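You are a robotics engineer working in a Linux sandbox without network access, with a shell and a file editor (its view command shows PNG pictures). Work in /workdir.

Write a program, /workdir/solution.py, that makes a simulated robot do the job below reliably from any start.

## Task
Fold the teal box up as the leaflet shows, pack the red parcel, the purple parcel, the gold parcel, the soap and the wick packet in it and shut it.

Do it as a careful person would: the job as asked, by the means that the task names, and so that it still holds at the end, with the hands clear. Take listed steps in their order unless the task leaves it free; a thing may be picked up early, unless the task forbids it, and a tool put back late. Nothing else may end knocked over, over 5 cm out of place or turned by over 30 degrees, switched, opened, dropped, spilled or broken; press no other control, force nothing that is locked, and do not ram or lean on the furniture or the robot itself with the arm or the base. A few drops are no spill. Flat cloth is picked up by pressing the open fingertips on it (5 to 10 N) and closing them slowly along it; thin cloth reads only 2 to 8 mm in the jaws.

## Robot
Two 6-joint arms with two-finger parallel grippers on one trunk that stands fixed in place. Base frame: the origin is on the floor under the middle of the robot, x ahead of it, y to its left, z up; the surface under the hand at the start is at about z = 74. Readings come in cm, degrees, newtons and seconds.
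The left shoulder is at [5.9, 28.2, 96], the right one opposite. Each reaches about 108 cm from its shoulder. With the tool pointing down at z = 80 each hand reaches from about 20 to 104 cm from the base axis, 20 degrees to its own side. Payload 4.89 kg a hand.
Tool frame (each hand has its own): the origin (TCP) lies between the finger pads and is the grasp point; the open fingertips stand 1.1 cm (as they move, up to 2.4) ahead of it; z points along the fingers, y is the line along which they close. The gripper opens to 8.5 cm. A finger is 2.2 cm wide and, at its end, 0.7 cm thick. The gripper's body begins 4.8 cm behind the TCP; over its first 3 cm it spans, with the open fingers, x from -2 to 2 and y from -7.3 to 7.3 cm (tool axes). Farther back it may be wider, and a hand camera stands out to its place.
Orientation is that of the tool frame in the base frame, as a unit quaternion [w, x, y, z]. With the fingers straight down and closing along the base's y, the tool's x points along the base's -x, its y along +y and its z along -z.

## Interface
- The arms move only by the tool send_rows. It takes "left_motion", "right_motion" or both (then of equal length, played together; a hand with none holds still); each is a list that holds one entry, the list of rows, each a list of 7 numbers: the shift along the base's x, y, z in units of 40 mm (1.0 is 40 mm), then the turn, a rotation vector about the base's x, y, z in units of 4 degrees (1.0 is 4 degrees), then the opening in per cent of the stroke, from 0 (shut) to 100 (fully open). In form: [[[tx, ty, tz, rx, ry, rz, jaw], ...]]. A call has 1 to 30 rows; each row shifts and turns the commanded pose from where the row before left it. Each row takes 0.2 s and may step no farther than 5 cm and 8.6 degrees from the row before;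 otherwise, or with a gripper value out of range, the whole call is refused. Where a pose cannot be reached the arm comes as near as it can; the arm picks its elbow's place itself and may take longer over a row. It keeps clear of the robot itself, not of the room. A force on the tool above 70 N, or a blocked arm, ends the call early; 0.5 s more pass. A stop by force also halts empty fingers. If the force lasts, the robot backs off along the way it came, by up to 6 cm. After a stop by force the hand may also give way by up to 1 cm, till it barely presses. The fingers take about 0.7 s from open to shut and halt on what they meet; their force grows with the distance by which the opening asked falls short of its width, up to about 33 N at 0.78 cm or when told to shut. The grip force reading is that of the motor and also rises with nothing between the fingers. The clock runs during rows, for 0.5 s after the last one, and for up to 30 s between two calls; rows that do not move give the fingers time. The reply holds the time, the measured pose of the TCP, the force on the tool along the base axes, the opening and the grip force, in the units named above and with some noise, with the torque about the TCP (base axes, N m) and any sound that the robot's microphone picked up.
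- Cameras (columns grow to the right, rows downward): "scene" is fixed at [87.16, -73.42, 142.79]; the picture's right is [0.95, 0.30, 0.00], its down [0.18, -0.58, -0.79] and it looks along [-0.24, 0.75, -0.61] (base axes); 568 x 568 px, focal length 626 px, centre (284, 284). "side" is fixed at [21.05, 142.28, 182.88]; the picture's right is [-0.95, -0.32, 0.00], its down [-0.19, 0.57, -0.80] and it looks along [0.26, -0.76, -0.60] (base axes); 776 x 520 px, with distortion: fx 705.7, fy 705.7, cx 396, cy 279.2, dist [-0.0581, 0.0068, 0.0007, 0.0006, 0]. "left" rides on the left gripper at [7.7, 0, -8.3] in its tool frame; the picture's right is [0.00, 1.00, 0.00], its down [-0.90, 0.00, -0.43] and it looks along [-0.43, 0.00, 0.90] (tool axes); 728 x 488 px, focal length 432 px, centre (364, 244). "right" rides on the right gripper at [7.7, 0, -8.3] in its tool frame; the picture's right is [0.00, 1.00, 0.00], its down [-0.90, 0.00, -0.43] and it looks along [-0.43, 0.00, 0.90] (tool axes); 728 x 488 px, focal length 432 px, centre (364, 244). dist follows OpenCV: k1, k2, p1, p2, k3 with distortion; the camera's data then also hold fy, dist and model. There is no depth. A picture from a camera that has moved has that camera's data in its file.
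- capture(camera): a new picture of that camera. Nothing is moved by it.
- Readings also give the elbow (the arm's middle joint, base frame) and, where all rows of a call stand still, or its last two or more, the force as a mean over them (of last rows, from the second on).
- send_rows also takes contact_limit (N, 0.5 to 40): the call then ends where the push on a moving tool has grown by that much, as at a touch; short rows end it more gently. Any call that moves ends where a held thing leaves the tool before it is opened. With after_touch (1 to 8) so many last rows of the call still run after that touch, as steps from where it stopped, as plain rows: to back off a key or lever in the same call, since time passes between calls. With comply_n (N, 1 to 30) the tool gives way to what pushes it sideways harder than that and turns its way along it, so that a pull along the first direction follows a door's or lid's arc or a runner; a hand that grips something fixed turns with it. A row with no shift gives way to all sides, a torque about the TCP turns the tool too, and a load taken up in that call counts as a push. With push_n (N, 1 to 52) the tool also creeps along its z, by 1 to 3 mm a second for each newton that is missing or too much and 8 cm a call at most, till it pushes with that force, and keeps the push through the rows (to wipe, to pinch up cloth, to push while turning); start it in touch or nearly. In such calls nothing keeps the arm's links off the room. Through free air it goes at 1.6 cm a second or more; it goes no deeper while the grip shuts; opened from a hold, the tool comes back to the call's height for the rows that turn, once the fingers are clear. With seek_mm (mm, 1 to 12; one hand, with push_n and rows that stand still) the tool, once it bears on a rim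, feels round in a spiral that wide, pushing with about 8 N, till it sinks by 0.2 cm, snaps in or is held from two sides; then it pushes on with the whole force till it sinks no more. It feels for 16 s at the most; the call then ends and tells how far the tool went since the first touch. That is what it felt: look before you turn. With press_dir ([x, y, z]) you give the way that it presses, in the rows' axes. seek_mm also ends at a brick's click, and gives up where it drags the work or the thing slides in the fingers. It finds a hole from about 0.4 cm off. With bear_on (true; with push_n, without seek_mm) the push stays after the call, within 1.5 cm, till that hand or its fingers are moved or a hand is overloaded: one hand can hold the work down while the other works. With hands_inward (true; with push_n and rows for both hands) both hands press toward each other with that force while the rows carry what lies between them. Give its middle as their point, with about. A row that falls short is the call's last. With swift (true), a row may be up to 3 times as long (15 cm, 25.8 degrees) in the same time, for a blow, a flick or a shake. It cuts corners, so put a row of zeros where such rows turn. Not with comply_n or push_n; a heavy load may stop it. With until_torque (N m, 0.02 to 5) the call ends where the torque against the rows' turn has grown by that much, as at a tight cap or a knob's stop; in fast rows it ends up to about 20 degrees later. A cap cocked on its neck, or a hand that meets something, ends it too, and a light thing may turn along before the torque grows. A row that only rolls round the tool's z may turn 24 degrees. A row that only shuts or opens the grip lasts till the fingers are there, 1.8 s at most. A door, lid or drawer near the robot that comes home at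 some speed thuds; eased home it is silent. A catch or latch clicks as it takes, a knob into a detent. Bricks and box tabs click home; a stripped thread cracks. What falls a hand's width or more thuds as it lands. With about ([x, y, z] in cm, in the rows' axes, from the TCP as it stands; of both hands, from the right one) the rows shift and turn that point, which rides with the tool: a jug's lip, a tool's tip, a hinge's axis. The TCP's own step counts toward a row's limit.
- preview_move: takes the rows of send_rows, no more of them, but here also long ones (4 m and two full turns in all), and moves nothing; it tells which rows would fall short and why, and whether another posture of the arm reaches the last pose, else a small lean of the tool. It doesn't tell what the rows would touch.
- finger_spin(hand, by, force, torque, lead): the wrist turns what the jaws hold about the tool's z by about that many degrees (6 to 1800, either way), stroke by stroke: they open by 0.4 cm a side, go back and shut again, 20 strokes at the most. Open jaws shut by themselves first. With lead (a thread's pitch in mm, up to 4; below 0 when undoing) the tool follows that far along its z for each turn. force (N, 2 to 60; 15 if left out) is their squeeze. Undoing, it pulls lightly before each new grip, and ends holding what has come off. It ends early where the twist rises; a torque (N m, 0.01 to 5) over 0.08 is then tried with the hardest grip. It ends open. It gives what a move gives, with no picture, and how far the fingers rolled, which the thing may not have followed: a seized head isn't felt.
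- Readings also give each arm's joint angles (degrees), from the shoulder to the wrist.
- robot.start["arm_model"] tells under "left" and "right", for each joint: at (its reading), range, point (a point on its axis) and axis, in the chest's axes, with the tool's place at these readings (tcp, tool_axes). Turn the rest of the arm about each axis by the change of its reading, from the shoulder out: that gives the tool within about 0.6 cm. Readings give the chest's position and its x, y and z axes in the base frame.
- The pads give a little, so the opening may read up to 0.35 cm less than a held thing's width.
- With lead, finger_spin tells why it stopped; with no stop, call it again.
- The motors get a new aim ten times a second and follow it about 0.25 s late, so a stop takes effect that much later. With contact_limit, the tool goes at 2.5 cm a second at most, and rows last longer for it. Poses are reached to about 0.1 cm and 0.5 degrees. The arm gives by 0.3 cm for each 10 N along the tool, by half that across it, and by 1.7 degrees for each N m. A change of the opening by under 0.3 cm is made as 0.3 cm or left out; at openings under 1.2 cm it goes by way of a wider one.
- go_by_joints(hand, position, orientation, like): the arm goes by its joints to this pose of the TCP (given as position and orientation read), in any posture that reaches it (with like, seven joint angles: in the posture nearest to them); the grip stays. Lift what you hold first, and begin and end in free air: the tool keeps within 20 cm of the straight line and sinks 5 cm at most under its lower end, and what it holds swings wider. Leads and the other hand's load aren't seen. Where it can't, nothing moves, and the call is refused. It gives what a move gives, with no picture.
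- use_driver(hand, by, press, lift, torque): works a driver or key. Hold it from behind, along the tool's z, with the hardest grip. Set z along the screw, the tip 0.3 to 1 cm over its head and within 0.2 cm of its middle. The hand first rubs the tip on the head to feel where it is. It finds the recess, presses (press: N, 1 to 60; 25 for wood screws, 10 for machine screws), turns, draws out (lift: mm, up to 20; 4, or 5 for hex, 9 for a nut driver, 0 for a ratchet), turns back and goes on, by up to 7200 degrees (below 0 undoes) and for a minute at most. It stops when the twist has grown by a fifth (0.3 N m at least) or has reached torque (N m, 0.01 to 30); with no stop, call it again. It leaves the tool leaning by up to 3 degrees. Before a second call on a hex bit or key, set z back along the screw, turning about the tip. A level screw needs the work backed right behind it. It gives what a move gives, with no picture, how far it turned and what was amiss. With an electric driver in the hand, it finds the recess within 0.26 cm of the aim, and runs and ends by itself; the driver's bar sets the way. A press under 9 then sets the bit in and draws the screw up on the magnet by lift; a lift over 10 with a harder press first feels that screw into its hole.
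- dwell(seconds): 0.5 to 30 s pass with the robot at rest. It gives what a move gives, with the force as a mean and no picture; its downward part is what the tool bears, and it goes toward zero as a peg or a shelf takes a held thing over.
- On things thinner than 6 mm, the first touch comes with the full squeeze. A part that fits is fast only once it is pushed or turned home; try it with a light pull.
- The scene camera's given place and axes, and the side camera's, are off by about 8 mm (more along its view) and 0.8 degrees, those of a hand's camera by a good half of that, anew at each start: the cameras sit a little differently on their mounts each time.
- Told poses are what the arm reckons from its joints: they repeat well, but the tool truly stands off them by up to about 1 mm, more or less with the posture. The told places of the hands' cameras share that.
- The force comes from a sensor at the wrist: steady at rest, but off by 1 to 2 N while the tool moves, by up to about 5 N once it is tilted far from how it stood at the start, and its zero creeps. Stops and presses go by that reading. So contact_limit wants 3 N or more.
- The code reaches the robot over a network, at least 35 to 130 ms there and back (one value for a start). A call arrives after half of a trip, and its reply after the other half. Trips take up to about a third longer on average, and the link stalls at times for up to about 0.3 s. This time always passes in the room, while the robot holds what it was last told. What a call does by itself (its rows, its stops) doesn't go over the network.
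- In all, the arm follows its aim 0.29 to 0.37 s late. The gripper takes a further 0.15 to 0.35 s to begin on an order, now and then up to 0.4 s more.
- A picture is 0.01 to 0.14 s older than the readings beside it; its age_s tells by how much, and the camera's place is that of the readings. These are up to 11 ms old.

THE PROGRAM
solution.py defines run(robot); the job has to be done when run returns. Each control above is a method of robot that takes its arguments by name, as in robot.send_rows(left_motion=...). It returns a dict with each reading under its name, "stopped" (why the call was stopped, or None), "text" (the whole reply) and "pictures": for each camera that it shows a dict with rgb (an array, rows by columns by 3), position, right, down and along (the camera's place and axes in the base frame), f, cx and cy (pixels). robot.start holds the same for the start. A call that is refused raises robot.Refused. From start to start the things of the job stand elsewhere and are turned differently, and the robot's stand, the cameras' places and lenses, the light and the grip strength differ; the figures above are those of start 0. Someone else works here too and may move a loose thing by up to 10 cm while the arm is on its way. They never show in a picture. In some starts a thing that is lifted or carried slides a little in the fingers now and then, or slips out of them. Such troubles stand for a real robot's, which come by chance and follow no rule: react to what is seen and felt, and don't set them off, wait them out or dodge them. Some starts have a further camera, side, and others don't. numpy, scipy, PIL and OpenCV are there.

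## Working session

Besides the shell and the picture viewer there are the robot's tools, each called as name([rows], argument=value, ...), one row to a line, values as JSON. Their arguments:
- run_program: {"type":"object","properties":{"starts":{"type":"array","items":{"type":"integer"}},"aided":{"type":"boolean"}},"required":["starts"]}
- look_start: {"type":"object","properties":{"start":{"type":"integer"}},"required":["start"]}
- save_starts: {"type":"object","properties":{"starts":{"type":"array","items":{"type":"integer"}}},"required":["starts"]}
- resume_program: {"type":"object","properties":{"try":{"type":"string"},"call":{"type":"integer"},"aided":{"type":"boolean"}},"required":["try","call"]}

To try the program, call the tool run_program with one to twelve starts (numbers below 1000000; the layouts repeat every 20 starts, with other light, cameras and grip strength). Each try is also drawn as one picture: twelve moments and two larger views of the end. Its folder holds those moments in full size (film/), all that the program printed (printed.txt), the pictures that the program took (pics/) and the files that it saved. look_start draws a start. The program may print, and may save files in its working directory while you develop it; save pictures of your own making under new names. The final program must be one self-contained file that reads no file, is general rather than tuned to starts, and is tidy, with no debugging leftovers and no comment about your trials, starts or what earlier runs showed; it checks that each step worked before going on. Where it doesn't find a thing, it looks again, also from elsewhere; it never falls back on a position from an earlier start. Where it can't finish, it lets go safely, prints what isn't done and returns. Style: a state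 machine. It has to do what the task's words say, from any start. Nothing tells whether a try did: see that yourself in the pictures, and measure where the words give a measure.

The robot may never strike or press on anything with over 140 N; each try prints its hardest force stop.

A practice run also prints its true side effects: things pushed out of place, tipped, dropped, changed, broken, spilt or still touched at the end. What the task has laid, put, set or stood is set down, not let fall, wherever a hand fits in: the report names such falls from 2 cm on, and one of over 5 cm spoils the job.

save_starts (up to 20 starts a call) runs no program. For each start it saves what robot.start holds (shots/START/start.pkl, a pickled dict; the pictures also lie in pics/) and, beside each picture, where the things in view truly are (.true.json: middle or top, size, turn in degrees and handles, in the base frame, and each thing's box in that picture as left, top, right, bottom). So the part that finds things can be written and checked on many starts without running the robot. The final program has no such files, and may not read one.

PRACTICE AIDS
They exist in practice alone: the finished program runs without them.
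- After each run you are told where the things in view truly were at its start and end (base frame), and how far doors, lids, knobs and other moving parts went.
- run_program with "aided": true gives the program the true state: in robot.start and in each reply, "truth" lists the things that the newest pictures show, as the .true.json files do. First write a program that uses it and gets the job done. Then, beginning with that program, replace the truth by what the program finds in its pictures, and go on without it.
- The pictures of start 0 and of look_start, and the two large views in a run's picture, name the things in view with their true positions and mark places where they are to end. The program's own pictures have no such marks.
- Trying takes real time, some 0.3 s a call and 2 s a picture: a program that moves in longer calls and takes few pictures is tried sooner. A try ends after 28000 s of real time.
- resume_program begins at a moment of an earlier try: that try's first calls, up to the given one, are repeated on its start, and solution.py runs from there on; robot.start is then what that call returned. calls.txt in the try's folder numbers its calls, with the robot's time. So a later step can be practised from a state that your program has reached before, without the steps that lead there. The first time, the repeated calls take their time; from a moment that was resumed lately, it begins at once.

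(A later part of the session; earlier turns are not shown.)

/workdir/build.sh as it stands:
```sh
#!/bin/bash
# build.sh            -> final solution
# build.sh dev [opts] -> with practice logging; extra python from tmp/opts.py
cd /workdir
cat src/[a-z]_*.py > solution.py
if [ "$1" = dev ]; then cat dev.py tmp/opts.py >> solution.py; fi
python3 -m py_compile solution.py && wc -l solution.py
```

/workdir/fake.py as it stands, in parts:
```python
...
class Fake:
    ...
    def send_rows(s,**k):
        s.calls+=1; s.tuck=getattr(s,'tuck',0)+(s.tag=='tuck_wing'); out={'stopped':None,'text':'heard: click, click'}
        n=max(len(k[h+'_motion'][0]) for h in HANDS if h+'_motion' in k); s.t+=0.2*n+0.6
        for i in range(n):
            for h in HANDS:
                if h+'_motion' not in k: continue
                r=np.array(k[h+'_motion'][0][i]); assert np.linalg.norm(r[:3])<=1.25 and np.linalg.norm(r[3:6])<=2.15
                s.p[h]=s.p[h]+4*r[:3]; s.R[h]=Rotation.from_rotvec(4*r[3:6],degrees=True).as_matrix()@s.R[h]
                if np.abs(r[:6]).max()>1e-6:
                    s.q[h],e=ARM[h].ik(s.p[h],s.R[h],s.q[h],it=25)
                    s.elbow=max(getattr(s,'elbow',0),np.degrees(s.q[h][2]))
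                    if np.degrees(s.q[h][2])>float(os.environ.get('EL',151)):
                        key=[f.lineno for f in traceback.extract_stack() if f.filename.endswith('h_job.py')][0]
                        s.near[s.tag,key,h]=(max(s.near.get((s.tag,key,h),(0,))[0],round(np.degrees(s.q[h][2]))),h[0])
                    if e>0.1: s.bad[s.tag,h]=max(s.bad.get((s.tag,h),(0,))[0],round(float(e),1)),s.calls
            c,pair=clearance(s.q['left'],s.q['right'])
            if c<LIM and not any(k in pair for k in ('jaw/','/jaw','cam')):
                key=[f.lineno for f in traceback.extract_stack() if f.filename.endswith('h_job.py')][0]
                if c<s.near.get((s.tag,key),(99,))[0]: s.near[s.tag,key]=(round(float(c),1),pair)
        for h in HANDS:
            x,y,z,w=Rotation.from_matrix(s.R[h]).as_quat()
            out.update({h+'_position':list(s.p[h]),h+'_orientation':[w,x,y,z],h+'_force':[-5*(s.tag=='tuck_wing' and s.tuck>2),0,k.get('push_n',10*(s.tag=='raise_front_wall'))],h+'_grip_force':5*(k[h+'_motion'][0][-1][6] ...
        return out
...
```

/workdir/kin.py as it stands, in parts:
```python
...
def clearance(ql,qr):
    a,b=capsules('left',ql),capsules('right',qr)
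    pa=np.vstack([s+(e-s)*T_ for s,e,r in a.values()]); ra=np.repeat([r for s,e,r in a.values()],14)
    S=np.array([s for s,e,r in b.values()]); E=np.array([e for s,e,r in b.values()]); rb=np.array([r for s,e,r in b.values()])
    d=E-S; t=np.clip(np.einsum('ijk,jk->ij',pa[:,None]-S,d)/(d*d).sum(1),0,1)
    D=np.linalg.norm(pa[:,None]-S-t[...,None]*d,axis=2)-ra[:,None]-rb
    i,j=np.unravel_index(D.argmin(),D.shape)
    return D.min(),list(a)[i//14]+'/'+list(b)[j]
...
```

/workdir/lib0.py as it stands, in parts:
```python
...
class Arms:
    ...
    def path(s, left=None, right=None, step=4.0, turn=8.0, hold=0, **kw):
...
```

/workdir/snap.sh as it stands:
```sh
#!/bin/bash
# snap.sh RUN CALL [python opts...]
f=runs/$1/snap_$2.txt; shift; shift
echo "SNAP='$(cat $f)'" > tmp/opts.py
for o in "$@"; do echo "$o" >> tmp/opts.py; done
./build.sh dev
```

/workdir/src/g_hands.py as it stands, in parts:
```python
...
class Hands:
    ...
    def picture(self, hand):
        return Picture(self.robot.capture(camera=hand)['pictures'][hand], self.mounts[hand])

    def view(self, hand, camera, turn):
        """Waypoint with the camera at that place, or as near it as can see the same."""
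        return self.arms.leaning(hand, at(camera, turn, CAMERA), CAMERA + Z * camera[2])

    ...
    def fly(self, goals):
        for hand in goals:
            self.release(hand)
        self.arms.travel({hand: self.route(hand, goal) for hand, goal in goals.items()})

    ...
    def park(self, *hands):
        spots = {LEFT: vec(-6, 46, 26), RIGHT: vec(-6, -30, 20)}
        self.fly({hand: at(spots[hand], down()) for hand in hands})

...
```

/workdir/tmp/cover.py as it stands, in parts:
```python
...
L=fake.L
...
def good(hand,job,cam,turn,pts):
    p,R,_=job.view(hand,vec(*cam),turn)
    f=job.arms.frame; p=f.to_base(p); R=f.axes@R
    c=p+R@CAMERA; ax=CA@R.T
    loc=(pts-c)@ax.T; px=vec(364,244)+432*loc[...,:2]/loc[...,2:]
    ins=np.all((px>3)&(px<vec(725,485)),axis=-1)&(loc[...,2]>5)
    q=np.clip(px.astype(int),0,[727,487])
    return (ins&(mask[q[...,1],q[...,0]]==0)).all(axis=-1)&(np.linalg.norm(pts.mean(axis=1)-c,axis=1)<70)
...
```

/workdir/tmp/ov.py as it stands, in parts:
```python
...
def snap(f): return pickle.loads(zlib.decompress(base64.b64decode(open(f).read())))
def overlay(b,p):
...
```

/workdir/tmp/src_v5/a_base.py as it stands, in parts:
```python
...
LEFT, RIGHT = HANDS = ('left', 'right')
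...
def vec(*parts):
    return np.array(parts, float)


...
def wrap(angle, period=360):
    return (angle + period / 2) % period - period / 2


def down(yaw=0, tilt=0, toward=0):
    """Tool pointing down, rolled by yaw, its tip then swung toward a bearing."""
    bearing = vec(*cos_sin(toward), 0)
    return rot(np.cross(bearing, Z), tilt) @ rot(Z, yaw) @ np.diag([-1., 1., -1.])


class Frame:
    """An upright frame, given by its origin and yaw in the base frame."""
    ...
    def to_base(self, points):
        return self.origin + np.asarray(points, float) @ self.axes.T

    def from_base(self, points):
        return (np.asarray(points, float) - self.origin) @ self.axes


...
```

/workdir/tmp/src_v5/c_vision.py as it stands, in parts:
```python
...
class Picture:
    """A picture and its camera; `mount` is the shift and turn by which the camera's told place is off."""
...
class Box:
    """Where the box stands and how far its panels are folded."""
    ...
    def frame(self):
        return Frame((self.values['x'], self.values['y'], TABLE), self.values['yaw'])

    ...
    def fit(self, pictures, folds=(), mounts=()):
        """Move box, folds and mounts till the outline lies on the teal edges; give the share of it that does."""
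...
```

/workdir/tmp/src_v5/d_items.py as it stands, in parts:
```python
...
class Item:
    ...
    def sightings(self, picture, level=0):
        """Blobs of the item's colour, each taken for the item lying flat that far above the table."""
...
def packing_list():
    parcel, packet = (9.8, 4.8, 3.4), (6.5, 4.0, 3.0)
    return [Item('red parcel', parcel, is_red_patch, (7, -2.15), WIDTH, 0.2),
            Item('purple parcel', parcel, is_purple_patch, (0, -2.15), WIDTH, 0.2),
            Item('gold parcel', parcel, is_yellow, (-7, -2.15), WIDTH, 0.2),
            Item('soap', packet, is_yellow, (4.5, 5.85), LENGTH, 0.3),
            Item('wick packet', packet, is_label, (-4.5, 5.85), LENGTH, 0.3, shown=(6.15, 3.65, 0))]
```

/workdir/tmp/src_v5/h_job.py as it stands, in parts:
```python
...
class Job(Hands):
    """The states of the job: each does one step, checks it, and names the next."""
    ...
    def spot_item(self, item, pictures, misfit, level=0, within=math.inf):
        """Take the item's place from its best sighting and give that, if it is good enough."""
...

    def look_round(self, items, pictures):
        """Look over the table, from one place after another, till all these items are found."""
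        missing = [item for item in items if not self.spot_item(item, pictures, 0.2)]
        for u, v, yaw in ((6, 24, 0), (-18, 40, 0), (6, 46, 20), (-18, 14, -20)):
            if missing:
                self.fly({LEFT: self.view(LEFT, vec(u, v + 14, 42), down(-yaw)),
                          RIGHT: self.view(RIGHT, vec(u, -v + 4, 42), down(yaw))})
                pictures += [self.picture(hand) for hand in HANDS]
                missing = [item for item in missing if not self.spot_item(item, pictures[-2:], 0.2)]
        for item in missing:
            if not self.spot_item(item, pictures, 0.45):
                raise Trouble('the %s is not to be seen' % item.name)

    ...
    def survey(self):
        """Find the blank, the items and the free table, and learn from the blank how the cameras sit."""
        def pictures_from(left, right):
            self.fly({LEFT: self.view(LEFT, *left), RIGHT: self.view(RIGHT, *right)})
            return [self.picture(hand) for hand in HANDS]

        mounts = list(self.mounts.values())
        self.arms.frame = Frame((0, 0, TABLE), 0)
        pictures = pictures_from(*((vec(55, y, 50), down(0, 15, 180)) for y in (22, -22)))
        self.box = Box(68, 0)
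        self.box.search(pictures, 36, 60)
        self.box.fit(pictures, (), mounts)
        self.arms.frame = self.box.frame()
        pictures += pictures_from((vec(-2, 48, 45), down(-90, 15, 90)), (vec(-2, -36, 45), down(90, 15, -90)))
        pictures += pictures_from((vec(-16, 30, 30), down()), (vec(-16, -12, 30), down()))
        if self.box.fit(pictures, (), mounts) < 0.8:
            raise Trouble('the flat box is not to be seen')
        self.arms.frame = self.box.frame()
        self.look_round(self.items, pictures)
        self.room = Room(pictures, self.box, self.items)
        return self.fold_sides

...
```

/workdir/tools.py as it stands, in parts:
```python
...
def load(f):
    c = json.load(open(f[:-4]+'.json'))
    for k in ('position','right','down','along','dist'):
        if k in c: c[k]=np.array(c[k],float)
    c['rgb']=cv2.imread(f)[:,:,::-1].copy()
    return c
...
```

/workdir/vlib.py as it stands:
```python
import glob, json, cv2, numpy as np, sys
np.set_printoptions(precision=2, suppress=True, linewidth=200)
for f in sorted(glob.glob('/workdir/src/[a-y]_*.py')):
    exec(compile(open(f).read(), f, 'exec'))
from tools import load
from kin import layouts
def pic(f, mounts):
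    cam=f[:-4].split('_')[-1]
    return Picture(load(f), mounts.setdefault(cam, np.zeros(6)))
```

View /workdir/tmp/s.png

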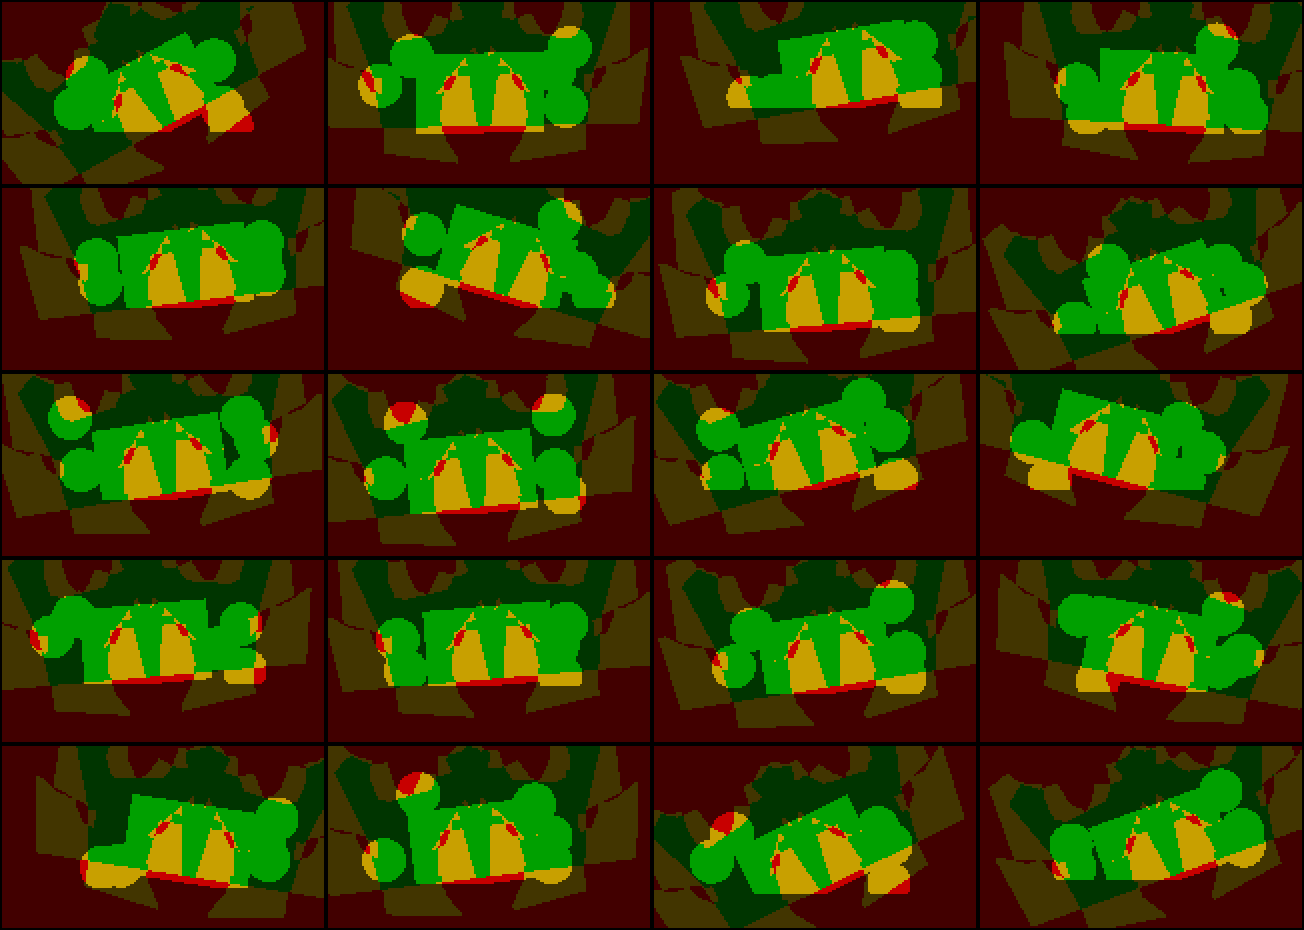

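```bash
cd /workdir && cat > tmp/cover2.py <<'E'
from cover import *
import itertools
from multiprocessing import Pool
def pair(u,v,y): return ((u,10+v,45),down(-y,15,180-y)),((u,2-v,45),down(y,15,180+y))
C=[(u,v,y) for u in (-24,-16,-8,0,8,16) for v in (14,22,30,38,46,54) for y in (-30,0,30,60,90) if v>=14+abs(y)*0.2*(y>0)]
def one(n):
    T=L[n]; b=T['teal box']; job=Job(fake.Fake(n)); job.arms.frame=Frame((*b['centre'][:2],74),b['yaw'])
    xs,ys=np.meshgrid(np.arange(20,111,2.),np.arange(-80,81,2.)); P=np.c_[xs.ravel(),ys.ravel(),np.full(xs.size,74.)]
    near=np.any([np.linalg.norm(P[:,:2]-T[i.name]['centre'][:2],axis=1)<=11 for i in job.items],axis=0)
    near|=np.all(np.abs(job.arms.frame.from_base(P)[:,:2]-(0,8))<(20,32),axis=1)
    P=P[near&(P[:,0]>b['centre'][0]-21)]
    G=[];ok=[]
    for c in C:
        G.append(sum(good(h,job,cc,t,P[:,None]+ring).astype(int) for h,(cc,t) in zip(HANDS,pair(*c))))
        q=[]
        for h,(cc,t) in zip(HANDS,pair(*c)):
            p,R,_=job.view(h,vec(*cc),t); f=job.arms.frame
            q.append(fake.ARM[h].ik(f.to_base(p),f.axes@R))
        ok.append((max(q[0][1],q[1][1]),fake.clearance(q[0][0],q[1][0])[0],np.degrees(max(q[0][0][2],q[1][0][2]))))
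    return np.array(G),np.array(ok)
R=Pool(2).map(one,range(20))
G=np.hstack([r[0] for r in R]); ok=np.array([r[1] for r in R])
fine=[i for i in range(len(C)) if ok[:,i,0].max()<0.1 and ok[:,i,1].min()>8 and ok[:,i,2].max()<148]
print(len(C),len(fine),G.shape)
def cost(S):
    c=G[S].sum(0); return 8*(c==0).sum()+(c==1).sum()
for K in (5,6,7):
    best=None
    for seed in range(8):
        S=list(np.random.default_rng(seed).choice(fine,K))
        for it in range(4):
            for k in range(K): S[k]=min(fine,key=lambda i:cost(S[:k]+[i]+S[k+1:]))
        if best is None or cost(S)<cost(best): best=S
    c=G[best].sum(0); print(K,[(C[i],int((G[i]>0).sum())) for i in best],(c==0).sum(),(c==1).sum())
E
cd tmp && time python3 cover2.py
```

```text
144 135 (144, 19457)
5 [((-8, 38, 60), 7654), ((16, 22, 30), 7568), ((-24, 22, -30), 7416), ((-8, 14, 0), 11763), ((0, 30, -30), 8979)] 61 1225
6 [((-24, 14, -30), 6433), ((-16, 38, 30), 6571), ((16, 22, 30), 7568), ((8, 38, 90), 7941), ((0, 30, -30), 8979), ((8, 38, 60), 8893)] 16 385
7 [((-24, 14, -30), 6433), ((16, 22, 30), 7568), ((0, 30, -30), 8979), ((-24, 22, -30), 7416), ((16, 30, -30), 4883), ((8, 38, 60), 8893), ((-16, 30, 0), 8899)] 1 91
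real	0m27.464s
user	0m39.660s
sys	0m0.204s
```

```bash
cd /workdir && cat >> tmp/cover2.py <<'E'
S=[C.index(c) for c in [(-8,14,0),(-8,38,60),(0,30,-30),(-24,22,-30),(16,22,30)]]
for i in sorted(fine,key=lambda i:cost(S+[i]))[:5]:
    c=G[S+[i]].sum(0); print(C[i],(c==0).sum(),(c==1).sum())
E
cd tmp && python3 cover2.py | tail -5
```

```text
(8, 46, 90) 40 649
(8, 38, 90) 50 606
(8, 38, 60) 47 650
(0, 46, 60) 48 656
(8, 30, -30) 39 737
```

```bash
cd /workdir && python3 - <<'E'
p='src/h_job.py'
s=open(p).read()
old=s[s.index("    def look_round(self"):s.index("        for item in missing:\n            if not self.spot_item(item, pictures, 0.45)")]
new='''    def pictures_from(self, left, right):
        """Both hands' pictures, from as near to these camera places and turns as the arms get."""
        with contextlib.suppress(OutOfReach):
            self.fly({LEFT: self.view(LEFT, *left), RIGHT: self.view(RIGHT, *right)})
        return [self.picture(hand) for hand in HANDS]

    def look_round(self, items, pictures):
        """Look over the table, from one place after another, till all these items are found."""
        missing = [item for item in items if not self.spot_item(item, pictures, 0.2)]
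        for u, v, yaw in ((-8, 14, 0), (-8, 38, 60), (8, 46, 90), (16, 22, 30), (0, 30, -30), (-24, 22, -30)):
            if missing:
                pictures += self.pictures_from((vec(u, 10 + v, 45), down(-yaw, 15, 180 - yaw)),
                                               (vec(u, 2 - v, 45), down(yaw, 15, 180 + yaw)))
                missing = [item for item in missing if not self.spot_item(item, pictures[-2:], 0.2)]
'''
s=s.replace(old,new)
old='''        def pictures_from(left, right):
            self.fly({LEFT: self.view(LEFT, *left), RIGHT: self.view(RIGHT, *right)})
            return [self.picture(hand) for hand in HANDS]

'''
assert old in s
s=s.replace(old,'')
s=s.replace("pictures = pictures_from(","pictures = self.pictures_from(").replace("pictures += pictures_from(","pictures += self.pictures_from(")
open(p,'w').write(s)
E
awk 'length>120 {print FILENAME": "FNR}' src/*.py
cat > tmp/lr.py <<'E'
import sys; sys.path.insert(0,'/workdir')
import os; os.environ['LIM']='7'
from vlib import *
import fake
for n in range(20):
    T=fake.L[n]; b=T['teal box']; r=fake.Fake(n); job=Job(r); job.box.values.update(x=b['centre'][0],y=b['centre'][1],yaw=b['yaw']); job.arms.frame=job.box.frame()
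    job.picture=lambda h:None; job.spot_item=lambda *a,**k:None
    for first in (0,1):
        r.tag=str(first)
        try: job.look_round(job.items,[])
        except Trouble: pass
        job.park(LEFT); job.fly({RIGHT:job.view(RIGHT,vec(0,-19,28),down(90))})
    print(n,round(r.t),round(r.elbow),r.bad,r.near)
E
sed -i "s/if f.filename.endswith('h_job.py')\]\[0\]/if f.filename.endswith(('h_job.py','lr.py'))][0]/" fake.py; python3 tmp/lr.py
```

```text
0 51 126 {} {}
1 51 103 {} {}
2 51 105 {} {}
3 51 109 {} {}
4 51 98 {} {}
5 51 103 {} {}
6 51 114 {} {}
7 51 125 {} {}
8 51 108 {} {}
9 51 114 {} {}
10 51 108 {} {}
11 51 105 {} {}
12 51 102 {} {}
13 51 103 {} {}
14 51 111 {} {}
15 51 109 {} {}
16 51 117 {} {}
17 51 114 {} {}
18 51 132 {} {}
19 51 118 {} {}
```

```bash
cd /workdir && ./snap.sh 071_start167 41 "MAX_FAIL=4" "def FIRST(job):
    job.shaken = True
    return job.fold_sides" "logged(Job, 'pictures_from', lambda *a: print('V', end=''))"
```

```text
1632 solution.py
```

resume_program(try="071_start167", call=41, aided=true)

```text
start 167: the program ran to its end; ended at 1047 s after 384 calls; force stops 1, the hardest at 70 N; side effects: none; picture: runs/076_start167/film.png
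truly, at the start (base frame, cm): teal box middle [58.6, -14.7, 74.1], turned 19.0 degrees; red parcel middle [71.7, -40.2, 75.7], turned -59.0 degrees; teal box inside top [58.5, -14.5, 74.3], turned 19.0 degrees; purple parcel middle [45.8, -44.7, 75.7], turned 35.0 degrees; gold parcel middle [42.8, 33.1, 75.7], turned 163.0 degrees; soap middle [62.1, -52.1, 75.5], turned -76.0 degrees; wick packet middle [71.6, 16.5, 75.5], turned 32.0 degrees; teal box left front ear middle [49.0, -31.5, 74.1], turned to 0.0 degrees (shut 90.0, open 0.0); teal box lid middle [50.4, 8.7, 74.1], turned to 0.0 degrees (shut 90.0, open 0.0); teal box back wall middle [54.4, -2.7, 74.1], turned to -0.0 degrees (shut 90.0, open 0.0); teal box right lid wing middle [63.2, 13.5, 74.1], turned to 0.0 degrees (shut 90.0, open 0.0); teal box inner wall middle [64.5, -31.8, 74.1], turned to 0.0 degrees (shut 90.0, open 0.0); teal box wall top middle [63.6, -29.2, 74.1], turned to -0.0 degrees (shut 90.0, open 0.0); teal box front wall middle [62.7, -26.6, 74.1], turned to -0.0 degrees (shut 90.0, open 0.0); teal box left side middle [44.7, -19.5, 74.1], turned to 0.0 degrees (shut 90.0, open 0.0); teal box right back ear middle [68.2, 2.0, 74.1], turned to 0.0 degrees (shut 90.0, open 0.0)
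truly, at the end (base frame, cm): teal box middle [61.0, -16.6, 74.1], turned 17.0 degrees; red parcel middle [68.2, -16.3, 76.0], turned -73.0 degrees; teal box inside top [60.9, -16.4, 74.3], turned 17.0 degrees; purple parcel middle [61.4, -18.4, 76.0], turned 107.0 degrees; gold parcel middle [54.8, -20.6, 76.0], turned 107.0 degrees; soap middle [63.3, -9.3, 75.8], turned -163.0 degrees; wick packet middle [54.8, -11.8, 75.8], turned 17.0 degrees; teal box wall top middle [63.9, -26.0, 79.1], turned to 84.0 degrees (shut 90.0, open 0.0); teal box left front ear middle [55.1, -28.7, 76.6], turned to 89.6 degrees (shut 90.0, open 0.0); teal box front wall middle [64.0, -26.3, 76.6], turned to 89.4 degrees (shut 90.0, open 0.0); teal box inner wall middle [63.8, -25.6, 76.7], turned to 95.1 degrees (shut 90.0, open 0.0); teal box lid flap middle [63.6, -24.9, 76.5], turned to 102.6 degrees (shut 90.0, open 0.0); teal box right front ear middle [72.7, -23.2, 76.6], turned to 89.6 degrees (shut 90.0, open 0.0); teal box lid middle [60.8, -16.1, 78.8], turned to 90.9 degrees (shut 90.0, open 0.0); teal box left lid wing middle [49.7, -19.9, 76.8], turned to 87.8 degrees (shut 90.0, open 0.0); teal box left side middle [49.4, -20.2, 76.6], turned to 89.5 degrees (shut 90.0, open 0.0)
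truly, parts that move: teal box left front ear turns from 90 (shut) to 0 (open) degrees: 0 at the start, -46.7 to 151 on the way, 89.6 at the end; teal box lid turns from 90 (shut) to 0 (open) degrees: 0 at the start, -2.7 to 90.9 on the way, 90.9 at the end; teal box back wall turns from 90 (shut) to 0 (open) degrees: -0 at the start, -0.2 to 90.7 on the way, 90.7 at the end; teal box right lid wing turns from 90 (shut) to 0 (open) degrees: 0 at the start, 0 to 171.6 on the way, 101.4 at the end; teal box inner wall turns from 90 (shut) to 0 (open) degrees: 0 at the start, 0 to 106.8 on the way, 95.1 at the end; teal box wall top turns from 90 (shut) to 0 (open) degrees: -0 at the start, -0 to 97.7 on the way, 84 at the end; teal box front wall turns from 90 (shut) to 0 (open) degrees: -0 at the start, -0 to 90.5 on the way, 89.4 at the end; teal box left side turns from 90 (shut) to 0 (open) degrees: 0 at the start, 0 to 151.2 on the way, 89.5 at the end
<fosi41>VV[88  2][87 91]<fofrea69>  ear 88  ear 89<rafrwa83>[1]F 9.4 <roinwa95><sefrwa106>  look#108 r 57.8 -12.9 19.2 q0.68 [90.] err[ 0.07 -0.16] -0.2 t0 front=90
    #110 ['heard: click, click']
<fobaea111>  drag right [ 1.89 -0.66  0.  ]
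  ear 96  ear 98<rabawa139>[0]!! #143 the left hand met something on its way down
    top=82 inner=97 nbear=97
<rabawa146>VV  drag right [-0.68 -1.88  0.  ]
[0]  edge -0.29
[31]<laliop182>[0]<pa190>g 9.2  look#209 r 60.0 -14.8 19.2 q0.71  err[ 0.03 -0.3 ] -0.2 t0 top=82 inner=97 fbear=95 nbear=97
<pa209>g 8.8<pa226>g 7.6<pa243>g 18.0  look#260 r 60.1 -15.0 19.1 q0.69  err[-0.   -0.13] -0.1 t0 top=82 inner=97 fbear=95 nbear=97
<pa260>g 15.9!! #274 the wick packet does not lie in its slot
    top=82 inner=97 fbear=95 nbear=97
<seri280>  lie n4 [-4.6  6.2  2. ] tilt 2 [-0.    0.03  1.  ] err[ 0.12 -0.1  -0.22] t0
<pa289>g 7.2  look#306 r 60.0 -14.8 19.2 q0.66  err[ 0.03 -0.34] -0.2 t0 top=82 inner=97 fbear=95 nbear=97
<pa306><pa312>  look#318 r 60.1 -15.0 19.2 q0.71  err[-0.01 -0.09] -0.2 t0 top=82 inner=97 fbear=95 nbear=97
<pa318>  look#324 r 60.0 -15.0 19.2 q0.65  err[ 0.01 -0.15] -0.2 t0 top=82 inner=97 fbear=95 nbear=97
<pa324><folied330>[ 0 -1 -2][102  46 104]<brliup371>[0][36]<swli394>  look#401 r 60.4 -15.6 18.5 q0.69  err[ 0.12 -0.15] 0.5 t0 fwing=101 flap=103 lid=26 back=91 top=84 inner=95 fbear=96
[92 24]<tuwi403>z1z1z2z3<prli413><chli416>    fit 0.55
[90 90][94 90]END t1046 nwing=88 flap=103 lid=91 top=84 inner=95
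```

```bash
cd /workdir && ls runs/076_start167/pics | grep png | tr '\n' ' '; cat tmp/ov.py; cat tmp/masks.py; sed -n '135,150p;262,282p' runs/076_start167/calls.txt | tr '\n' ';'
```

```text
058_left.png 059_right.png 062_left.png 063_right.png 067_right.png 074_right.png 092_right.png 094_right.png 110_right.png 112_right.png 139_right.png 146_left.png 153_left.png 160_left.png 174_left.png 176_left.png 180_scene.png 184_left.png 185_right.png 187_left.png 188_right.png 192_left.png 199_left.png 206_left.png 221_left.png 230_left.png 236_right.png 238_right.png 248_right.png 251_right.png 254_right.png 256_right.png 266_right.png 269_right.png 272_left.png 274_left.png 284_left.png 287_right.png 290_right.png 292_right.png 302_right.png 305_right.png 308_left.png 311_left.png 320_left.png 321_scene.png 326_right.png 329_right.png 331_right.png 333_right.png 335_right.png 338_right.png 341_right.png 350_right.png 353_right.png 356_right.png 359_right.png 363_right.png 366_right.png 369_right.png 372_right.png 375_right.png 378_right.png 381_right.png 388_left.png 422_left.png 426_right.png 432_left.png 446_left.png 453_right.png 455_right.png 473_right.png 475_right.png 479_scene.png import sys; sys.path.insert(0,'/workdir')
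from vlib import *
import pickle,zlib,base64
def snap(f): return pickle.loads(zlib.decompress(base64.b64decode(open(f).read())))
def overlay(b,p):
    im=np.uint8(p.rgb).copy()
    found,normals,edges,n=b.outline_matches(p,4)
    places=b.frame().to_base(b.folded(RIM_PANELS,RIM_PLACES)); px=p.project(places)
    sil=b.silhouette(p)
    cv2.drawContours(im,cv2.findContours(sil,cv2.RETR_LIST,cv2.CHAIN_APPROX_NONE)[0],-1,(255,0,0),1)
    for e in edges: cv2.circle(im,tuple(np.int32(e)),2,(255,255,0),-1)
    print('in view',n,'found',len(edges))
    return im
def show(ims,scale=1):
    im=np.hstack(ims); cv2.imwrite('/workdir/tmp/s.png',cv2.resize(im,None,fx=scale,fy=scale)[...,::-1])
"""masks.py RUN ITEM pic..."""
import sys; sys.path.insert(0,'/workdir/tmp')
from ov import *
import glob
run=glob.glob(f'runs/{sys.argv[1]}*')[0]; it=packing_list()[int(sys.argv[2])]; tiles=[]
for n in sys.argv[3:]:
    f=glob.glob(f'{run}/pics/{n}_*.png')[0]; p=Picture(load(f),np.zeros(6)); m=it.colour(p.rgb)>0
    im=np.uint8(p.rgb).copy(); cv2.drawContours(im,cv2.findContours(np.uint8(m),cv2.RETR_LIST,cv2.CHAIN_APPROX_NONE)[0],-1,(255,0,0),1)
    print(n,round(float(warm_tones(p.rgb)[2]),2),[round(float(s.misfit),2) for s in it.sightings(p)]); tiles.append(cv2.resize(im,None,fx=.5,fy=.5,interpolation=cv2.INTER_AREA))
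while len(tiles)%3: tiles.append(tiles[0]*0)
cv2.imwrite('tmp/s.png',np.vstack([np.hstack(tiles[i:i+3]) for i in range(0,len(tiles),3)])[...,::-1])
135 351.6 s send_rows;136 358.4 s send_rows;137 361.9 s send_rows;138 366.0 s send_rows;139 366.1 s capture;140 369.1 s send_rows;141 369.2 s capture;142 372.0 s send_rows;143 373.5 s send_rows;144 373.6 s capture;145 375.9 s send_rows;146 378.4 s send_rows;147 382.8 s send_rows;148 382.8 s capture;149 382.9 s capture;150 386.5 s send_rows;262 640.8 s send_rows;263 640.8 s capture;264 643.1 s send_rows;265 643.2 s capture;266 644.6 s send_rows;267 646.4 s send_rows;268 649.2 s send_rows;269 652.9 s send_rows;270 656.1 s send_rows;271 658.0 s send_rows;272 659.5 s send_rows;273 661.7 s send_rows;274 661.7 s capture;275 661.9 s capture;276 664.2 s send_rows;277 666.6 s send_rows;278 670.8 s send_rows;279 674.9 s send_rows;280 675.0 s capture;281 677.1 s send_rows;282 681.2 s send_rows;
```

```bash
cd /workdir && python3 tools.py 076_start167 3 0.6 176_left 180_scene 206_left 320_left 287_right 473_right
```

```text
runs/076_start167 ['176_left.png', '180_scene.png', '206_left.png', '320_left.png', '287_right.png', '473_right.png']
```

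View /workdir/tmp/s.png

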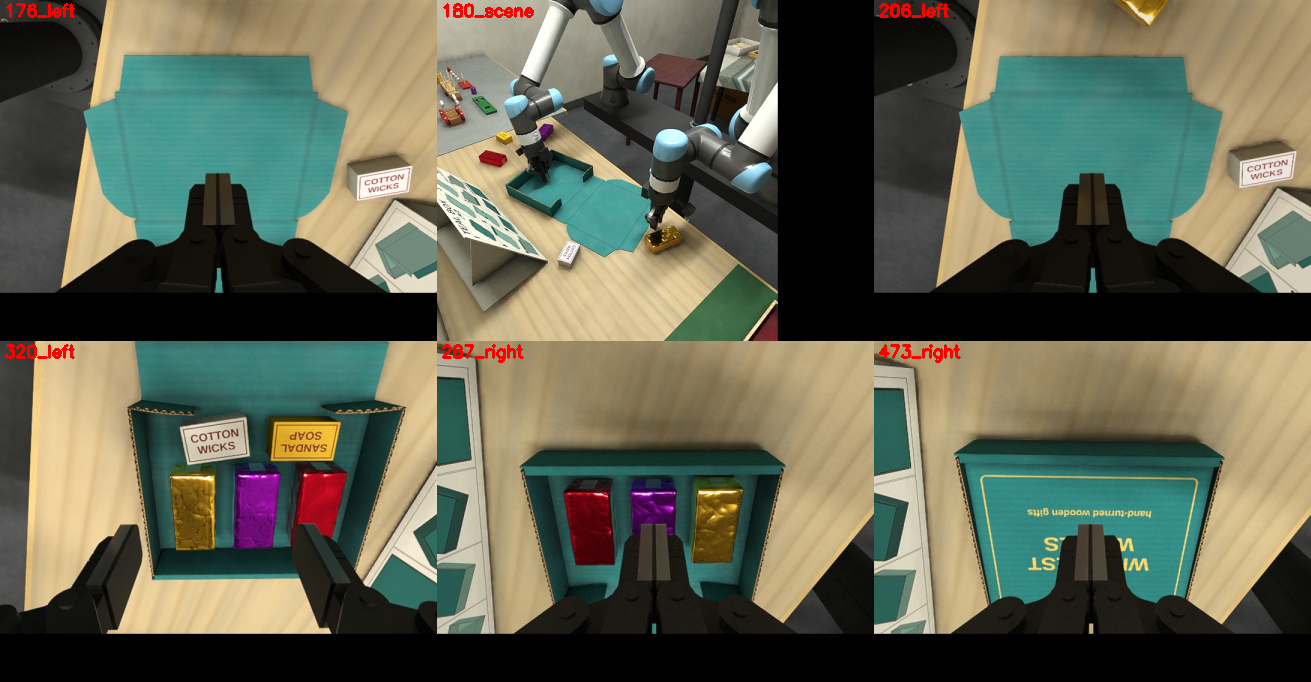

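```bash
cd /workdir && ls runs/076_start167/*.txt | tr '\n' ' '; cat > tmp/x.py <<'E'
import sys; sys.path.insert(0,'/workdir/tmp')
from ov import *
R='runs/076_start167/'
d=snap(R+'snap_260.txt'); b=Box(0,0); b.values=d['box']
p=Picture(load(R+'pics/305_right.png'),d['mounts']['right']); print(b.fit([p]),b.values)
a=overlay(b,p)
m=np.uint8(p.rgb).copy(); m[p.teal]=(0,255,255); m[p.wood]=(255,200,0)
it=packing_list()[4]
for n in ('308','311'):
    p=Picture(load(R+f'pics/{n}_left.png'),d['mounts']['left']); print([(round(s.misfit,2),s.place,round(wrap(s.yaw,180))) for s in it.sightings(p)])
w=np.uint8(p.rgb).copy(); w[it.colour(p.rgb)]=(0,0,255)
s=cv2.resize(load(R+'pics/180_scene.png')['rgb'][270:453,250:523],(728,488),interpolation=cv2.INTER_CUBIC)
cv2.imwrite('tmp/s.png',np.vstack([np.hstack([a,m]),np.hstack([w,s])])[...,::-1])
E
python3 tmp/x.py
```

```text
runs/076_start167/calls.txt runs/076_start167/printed.txt runs/076_start167/snap_106.txt runs/076_start167/snap_111.txt runs/076_start167/snap_139.txt runs/076_start167/snap_146.txt runs/076_start167/snap_182.txt runs/076_start167/snap_190.txt runs/076_start167/snap_206.txt runs/076_start167/snap_209.txt runs/076_start167/snap_223.txt runs/076_start167/snap_226.txt runs/076_start167/snap_240.txt runs/076_start167/snap_243.txt runs/076_start167/snap_257.txt runs/076_start167/snap_260.txt runs/076_start167/snap_277.txt runs/076_start167/snap_280.txt runs/076_start167/snap_289.txt runs/076_start167/snap_303.txt runs/076_start167/snap_306.txt runs/076_start167/snap_309.txt runs/076_start167/snap_312.txt runs/076_start167/snap_315.txt runs/076_start167/snap_318.txt runs/076_start167/snap_321.txt runs/076_start167/snap_324.txt runs/076_start167/snap_327.txt runs/076_start167/snap_330.txt runs/076_start167/snap_371.txt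 runs/076_start167/snap_394.txt runs/076_start167/snap_403.txt runs/076_start167/snap_41.txt runs/076_start167/snap_413.txt runs/076_start167/snap_416.txt runs/076_start167/snap_69.txt runs/076_start167/snap_83.txt runs/076_start167/snap_95.txt 0.7241379310344828 {'x': np.float64(60.0640995942844), 'y': np.float64(-14.982747792613202), 'yaw': np.float64(19.164937825258896), 'floor': 0.0, 'front': np.float64(88.50493809545901), 'top': np.float64(89.92801180808154), 'inner': np.float64(90.0), 'back': np.float64(-0.03925467836273651), 'lid': 0, 'flap': 0.0, 'far side': np.float64(88.6571368774913), 'far front ear': np.float64(90.40074642265654), 'far back ear': np.float64(90.45155719433521), 'far wing': 0.0, 'near side': np.float64(90.35178442226697), 'near front ear': np.float64(90.38208946555281), 'near back ear': np.float64(90.1270389709054), 'near wing': 0.0}
in view 141 found 109
[(np.float64(0.1), array([71.15, 16.65, 74.  ]), 28)]
[(np.float64(0.28), array([71.78, 16.28, 74.  ]), 23)]
```

View /workdir/tmp/s.png

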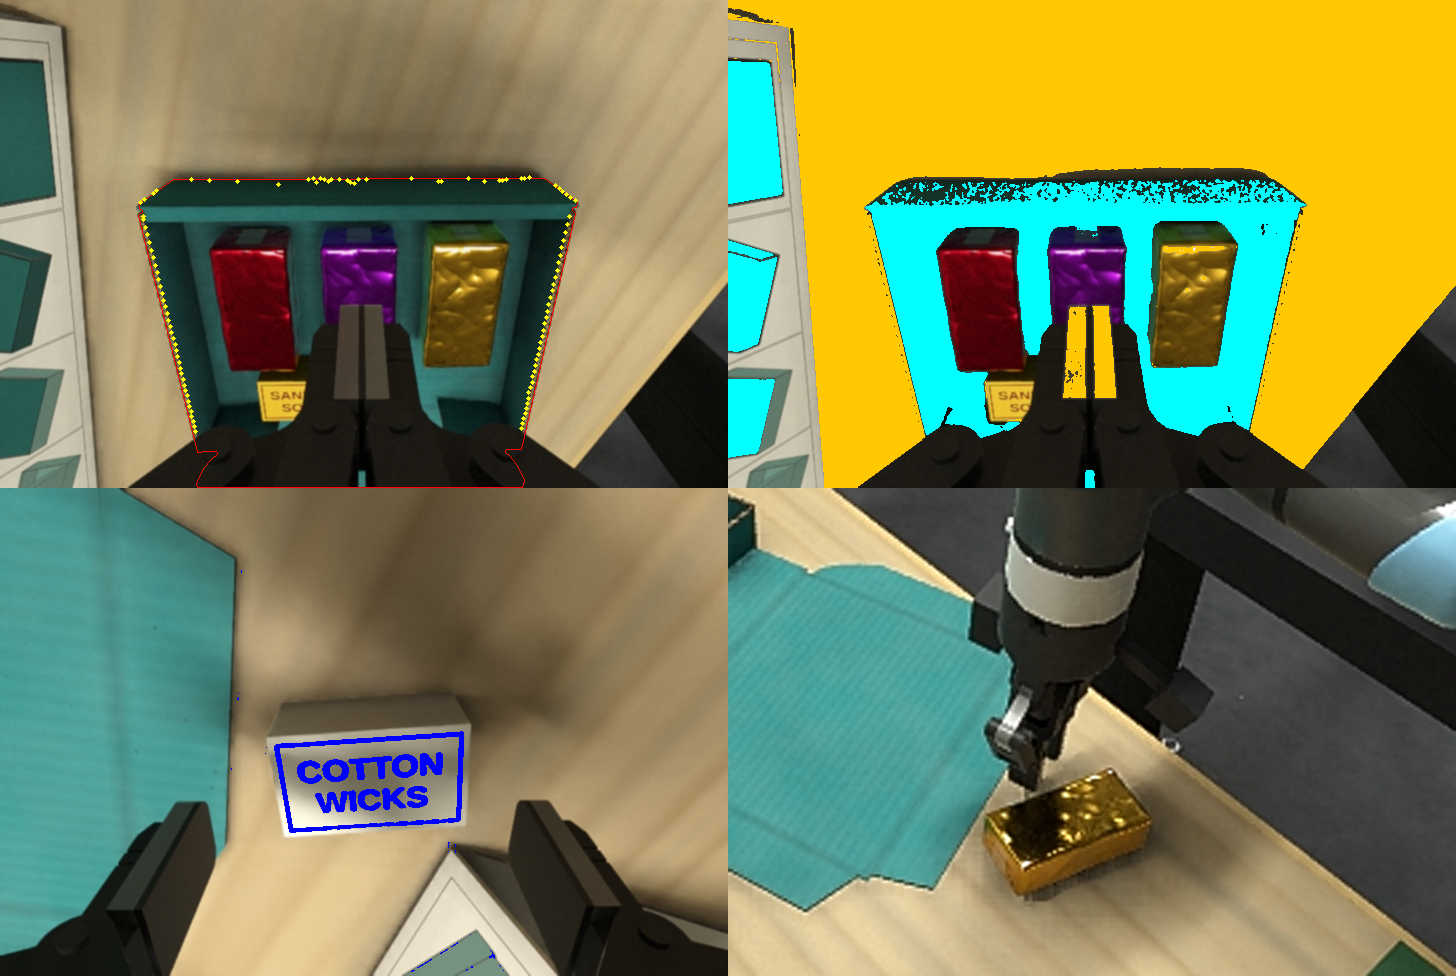

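```bash
cd /workdir && cat > tmp/x.py <<'E'
import sys; sys.path.insert(0,'/workdir/tmp')
from ov import *
R='runs/076_start167/'
for n in (139,182): print(snap(R+f'snap_{n}.txt')['items'][2])
p=Picture(load(R+'pics/305_right.png'),np.zeros(6))
for y in range(170,215,4): print(y,p.rgb[y,220:260].mean(0).round(1),p.rgb[y,220:260].std(0).round(1))
E
python3 tmp/x.py; cat tmp/reg.py; cat tmp/reg_build.py; cat vlib.py
```

```text
(array([42.69, 33.35, 74.  ]), np.float64(163.1755042300491))
(array([46.92, 29.82, 74.  ]), np.float64(164.29549234203748))
170 [120.7 107.5  78.8] [1.4 1.7 2.2]
174 [85.6 75.1 53.8] [2.1 1.7 1.6]
178 [58.4 53.9 39.4] [1.4 1.5 1.7]
182 [19.1 40.1 31.4] [1.2 1.2 1. ]
186 [18.7 43.7 34.6] [0.7 1.  0.9]
190 [19.6 46.6 37. ] [1.  1.3 1. ]
194 [20.7 49.9 39.6] [0.9 1.2 1.1]
198 [21.  50.9 40.4] [0.7 0.6 0.7]
202 [21.2 50.6 40.6] [0.9 0.7 0.7]
206 [33.8 79.3 71.6] [2.5 3.3 3.2]
210 [ 45.6 110.8 103.5] [1.1 1.5 1.4]
214 [ 46.3 113.7 106.1] [1.2 1.1 1.1]
"""reg.py ITEMS [gr gb bright]: item sightings on stored cases, under a further colour cast"""
import sys; sys.path.insert(0,'/workdir/tmp')
from ov import *
from multiprocessing import Pool
import os
import vlib
if os.environ.get('X'): exec(open(os.environ['X']).read(), vars(vlib))
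packing_list=vlib.packing_list
cases=[c for c in pickle.load(open('tmp/cases.pkl','rb')) if str(c[2]) in sys.argv[1]]
G=np.array([float(sys.argv[2]),1,float(sys.argv[3])])*float(sys.argv[4]) if sys.argv[2:] else np.ones(3)
def one(c):
    fs,mounts,k,level,place,kind=c; it=packing_list()[k]; good,bad=[],[]
    for f in fs:
        d=load(f); d['rgb']=np.clip(d['rgb']*G,0,255); p=Picture(d,mounts[f[:-4].split('_')[-1]])
        for m,pl,y,*_ in it.sightings(p,level):
            e=np.linalg.norm((pl-place)[:2])
            if e<(1.0 if kind=='slot' else 2): good.append(m)
            elif kind=='survey' or e<14: bad.append(m)
    return min(good,default=9),min(bad,default=9)
with Pool(os.cpu_count()) as P: R=P.map(one,cases)
for k in sorted(set(c[2] for c in cases)):
    out=packing_list()[k].name[:4]
    for kind in ('survey','far','near','slot'):
        r=np.array([x for x,c in zip(R,cases) if c[2]==k and c[5]==kind]); lim=0.2 if kind=='survey' else 0.3
        out+=f' | {kind} n{len(r)} miss{np.sum(r[:,0]>lim)} p90 {np.percentile(r[:,0],90):.2f} wrong{np.sum((r[:,1]<r[:,0])&(r[:,1]<0.45))} bad{r[:,1].min():.2f}'
    print(out)
if os.environ.get('V'):
    for x,c in zip(R,cases):
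        if x[0]>(0.2 if c[5]=='survey' else 0.25) or x[1]<0.3: print(c[2],c[5],c[0][0][5:],np.round(x,2))
if os.environ.get('S'):
    tiles=[]
    for x,c in zip(R,cases):
        fs,mounts,k,level,place,kind=c; it=packing_list()[k]
        if (x[1]<0.47 and kind=='survey') or (x[0]>0.3 and kind!='survey'):
            for f in fs:
                d=load(f); d['rgb']=np.clip(d['rgb']*G,0,255); p=Picture(d,mounts[f[:-4].split('_')[-1]])
                spots=[(m,pl) for m,pl,y,*_ in it.sightings(p,level) if m<0.47 and np.linalg.norm((pl-place)[:2])>2] if kind=='survey' else [(x[0],place)]
                for m,pl in spots:
                    u,v=np.int32(p.project(pl+Z*3)); im=np.uint8(p.rgb); mk=im.copy(); mk[it.colour(p.rgb)]=(0,255,0)
                    t=np.vstack([np.pad(i,((110,110),(110,110),(0,0)))[max(0,v):max(0,v)+220,max(0,u):max(0,u)+220] for i in (im,mk)])
                    t=cv2.resize(t,(180,360)); cv2.putText(t,f'{it.name[:4]} {m:.2f} {f.split("/")[1][9:]}',(2,14),0,0.5,(255,255,0),1); tiles.append(t); print(f,it.name,round(m,2),pl)
    if tiles: cv2.imwrite('tmp/s.png',np.hstack(tiles[:9])[...,::-1])
"""collect (picture file, mount, item index, level, place, kind) cases from finished runs"""
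import sys; sys.path.insert(0,'/workdir/tmp')
from ov import *
cases=[]
for run in sorted(glob.glob('runs/0*')):
    if int(run[5:8])<43 or not glob.glob(run+'/snap_9.txt'): continue
    snaps=sorted(glob.glob(run+'/snap_*.txt'),key=lambda f:int(f.split('_')[-1][:-4])); ds=[snap(s) for s in snaps]
    caps=[int(l.split()[0]) for l in open(run+'/calls.txt') if 'capture' in l]
    fs=sorted((f for f in glob.glob(run+'/pics/*.png') if '/000_' not in f),key=lambda f:int(f.split('/')[-1].split('_')[0]))
    if len(fs)!=len(caps): print('skip',run,len(fs),len(caps)); continue
    names=[i.name for i in packing_list()]
    for k in range(5): cases.append((tuple(fs[:6]),ds[0]['mounts'],k,0,ds[0]['items'][k][0],'survey'))
    for d,e in zip(ds,ds[1:]):
        if d['state']!='pack' or len(e['waiting'])!=len(d['waiting'])-1: continue
        k=names.index(d['waiting'][0]); mine=[f for f,c in zip(fs,caps) if d['n']<c<=e['n'] and 'scene' not in f]
        if len(mine)!=3: continue
        cases+=[((mine[0],),d['mounts'],k,0,d['items'][k][0],'far'),((mine[1],),d['mounts'],k,0,d['items'][k][0],'near'),((mine[2],),d['mounts'],k,CARD,e['items'][k][0],'slot')]
cases.append((('runs/063_start133/pics/280_left.png',),snap('runs/063_start133/snap_9.txt')['mounts'],4,CARD,Frame((65.6,-6.1,74),3.3).to_base(vec(-4.5,6,0)),'slot'))
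pickle.dump(cases,open('tmp/cases.pkl','wb')); print(len(cases))
import glob, json, cv2, numpy as np, sys
np.set_printoptions(precision=2, suppress=True, linewidth=200)
for f in sorted(glob.glob('/workdir/src/[a-y]_*.py')):
    exec(compile(open(f).read(), f, 'exec'))
from tools import load
from kin import layouts
def pic(f, mounts):
    cam=f[:-4].split('_')[-1]
    return Picture(load(f), mounts.setdefault(cam, np.zeros(6)))
```

```bash
cd /workdir && cat > tmp/regbox.py <<'E'
"""regbox.py [gr gb bright]: box fit on stored front views"""
import sys; sys.path.insert(0,'/workdir/tmp')
from ov import *
from multiprocessing import Pool
import os,vlib
if os.environ.get('X'): exec(open(os.environ['X']).read(), vars(vlib))
G=np.array([float(sys.argv[1]),1,float(sys.argv[2])])*float(sys.argv[3]) if sys.argv[1:] else np.ones(3)
cases=[]
for run in sorted(glob.glob('runs/0*')):
    if int(run[5:8])<57 or not glob.glob(run+'/snap_9.txt'): continue
    snaps=sorted(glob.glob(run+'/snap_*.txt'),key=lambda f:int(f.split('_')[-1][:-4])); ds=[snap(s) for s in snaps]
    caps=[int(l.split()[0]) for l in open(run+'/calls.txt') if 'capture' in l]
    fs=sorted((f for f in glob.glob(run+'/pics/*.png') if '/000_' not in f),key=lambda f:int(f.split('/')[-1].split('_')[0]))
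    if len(fs)!=len(caps): continue
    seen=set()
    for d in ds:
        st=d['state']
        if st in ('check_packing','check_lid','fold_front_ears','raise_front_wall','seat_front_wall') and st not in seen:
            seen.add(st); f=[f for f,c in zip(fs,caps) if c>d['n'] and 'right' in f]
            if not f: continue
            v=dict(d['box'])
            if st=='check_lid': v.update({'back':90,'lid':90,'near wing':90})
            if st=='seat_front_wall': v.update(front=90,top=90,inner=90)
            cases.append((st,f[0],d['mounts']['right'],v))
def one(c):
    st,f,m,v=c; d=load(f); d['rgb']=np.clip(d['rgb']*G,0,255); p=Picture(d,m); b=Box(0,0); b.values=dict(v)
    return b.fit([p]),b.values['x'],b.values['y']
with Pool(2) as P: R=np.array(P.map(one,cases))
for st in sorted(set(c[0] for c in cases)):
    k=[i for i,c in enumerate(cases) if c[0]==st]; q=R[k,0]
    print(st,len(k),np.percentile(q,[0,5,25,50]).round(2),cases[k[q.argmin()]][1][5:])
E
cat > tmp/x1.py <<'E'
def is_teal(rgb):
    red, green, blue = cv2.split(rgb)
    return (red < 0.7 * green) & (blue > 0.8 * green - 7) & (blue < 1.22 * green) & (green - red > 12)
E
for g in "1 1 1" "1.05 0.93 0.85"; do echo "== $g"; python3 tmp/regbox.py $g; echo new; X=tmp/x1.py python3 tmp/regbox.py $g; done
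```

```text
== 1 1 1
check_lid 36 [0.45 0.74 0.95 0.98] 060_start119/pics/348_right.png
check_packing 36 [0.65 0.82 0.98 1.  ] 060_start100/pics/186_right.png
fold_front_ears 49 [0.85 0.9  0.99 0.99] 065_start154/pics/057_right.png
raise_front_wall 37 [0.81 0.92 0.95 0.96] 065_start145/pics/085_right.png
seat_front_wall 49 [0.68 0.9  0.99 0.99] 060_start100/pics/112_right.png
new
check_lid 36 [0.49 0.77 0.96 0.98] 060_start119/pics/348_right.png
check_packing 36 [0.83 0.94 0.99 1.  ] 060_start107/pics/194_right.png
fold_front_ears 49 [0.85 0.9  0.99 0.99] 065_start154/pics/057_right.png
raise_front_wall 37 [0.81 0.93 0.96 0.96] 065_start145/pics/085_right.png
seat_front_wall 49 [0.95 0.98 0.99 0.99] 063_start127/pics/112_right.png
== 1.05 0.93 0.85
check_lid 36 [0.47 0.48 0.75 0.94] 063_start124/pics/386_right.png
check_packing 36 [0.71 0.75 0.85 0.91] 064_start151/pics/187_right.png
fold_front_ears 49 [0.86 0.9  0.98 0.99] 065_start145/pics/066_right.png
raise_front_wall 37 [0.74 0.89 0.93 0.95] 071_start169/pics/076_right.png
seat_front_wall 49 [0.55 0.74 0.8  0.91] 065_start154/pics/102_right.png
new
check_lid 36 [0.49 0.74 0.96 0.99] 060_start119/pics/348_right.png
check_packing 36 [0.83 0.95 0.99 1.  ] 060_start107/pics/194_right.png
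fold_front_ears 49 [0.85 0.9  0.99 0.99] 065_start145/pics/066_right.png
raise_front_wall 37 [0.83 0.92 0.96 0.96] 065_start145/pics/085_right.png
seat_front_wall 49 [0.95 0.97 0.99 0.99] 063_start127/pics/112_right.png
```

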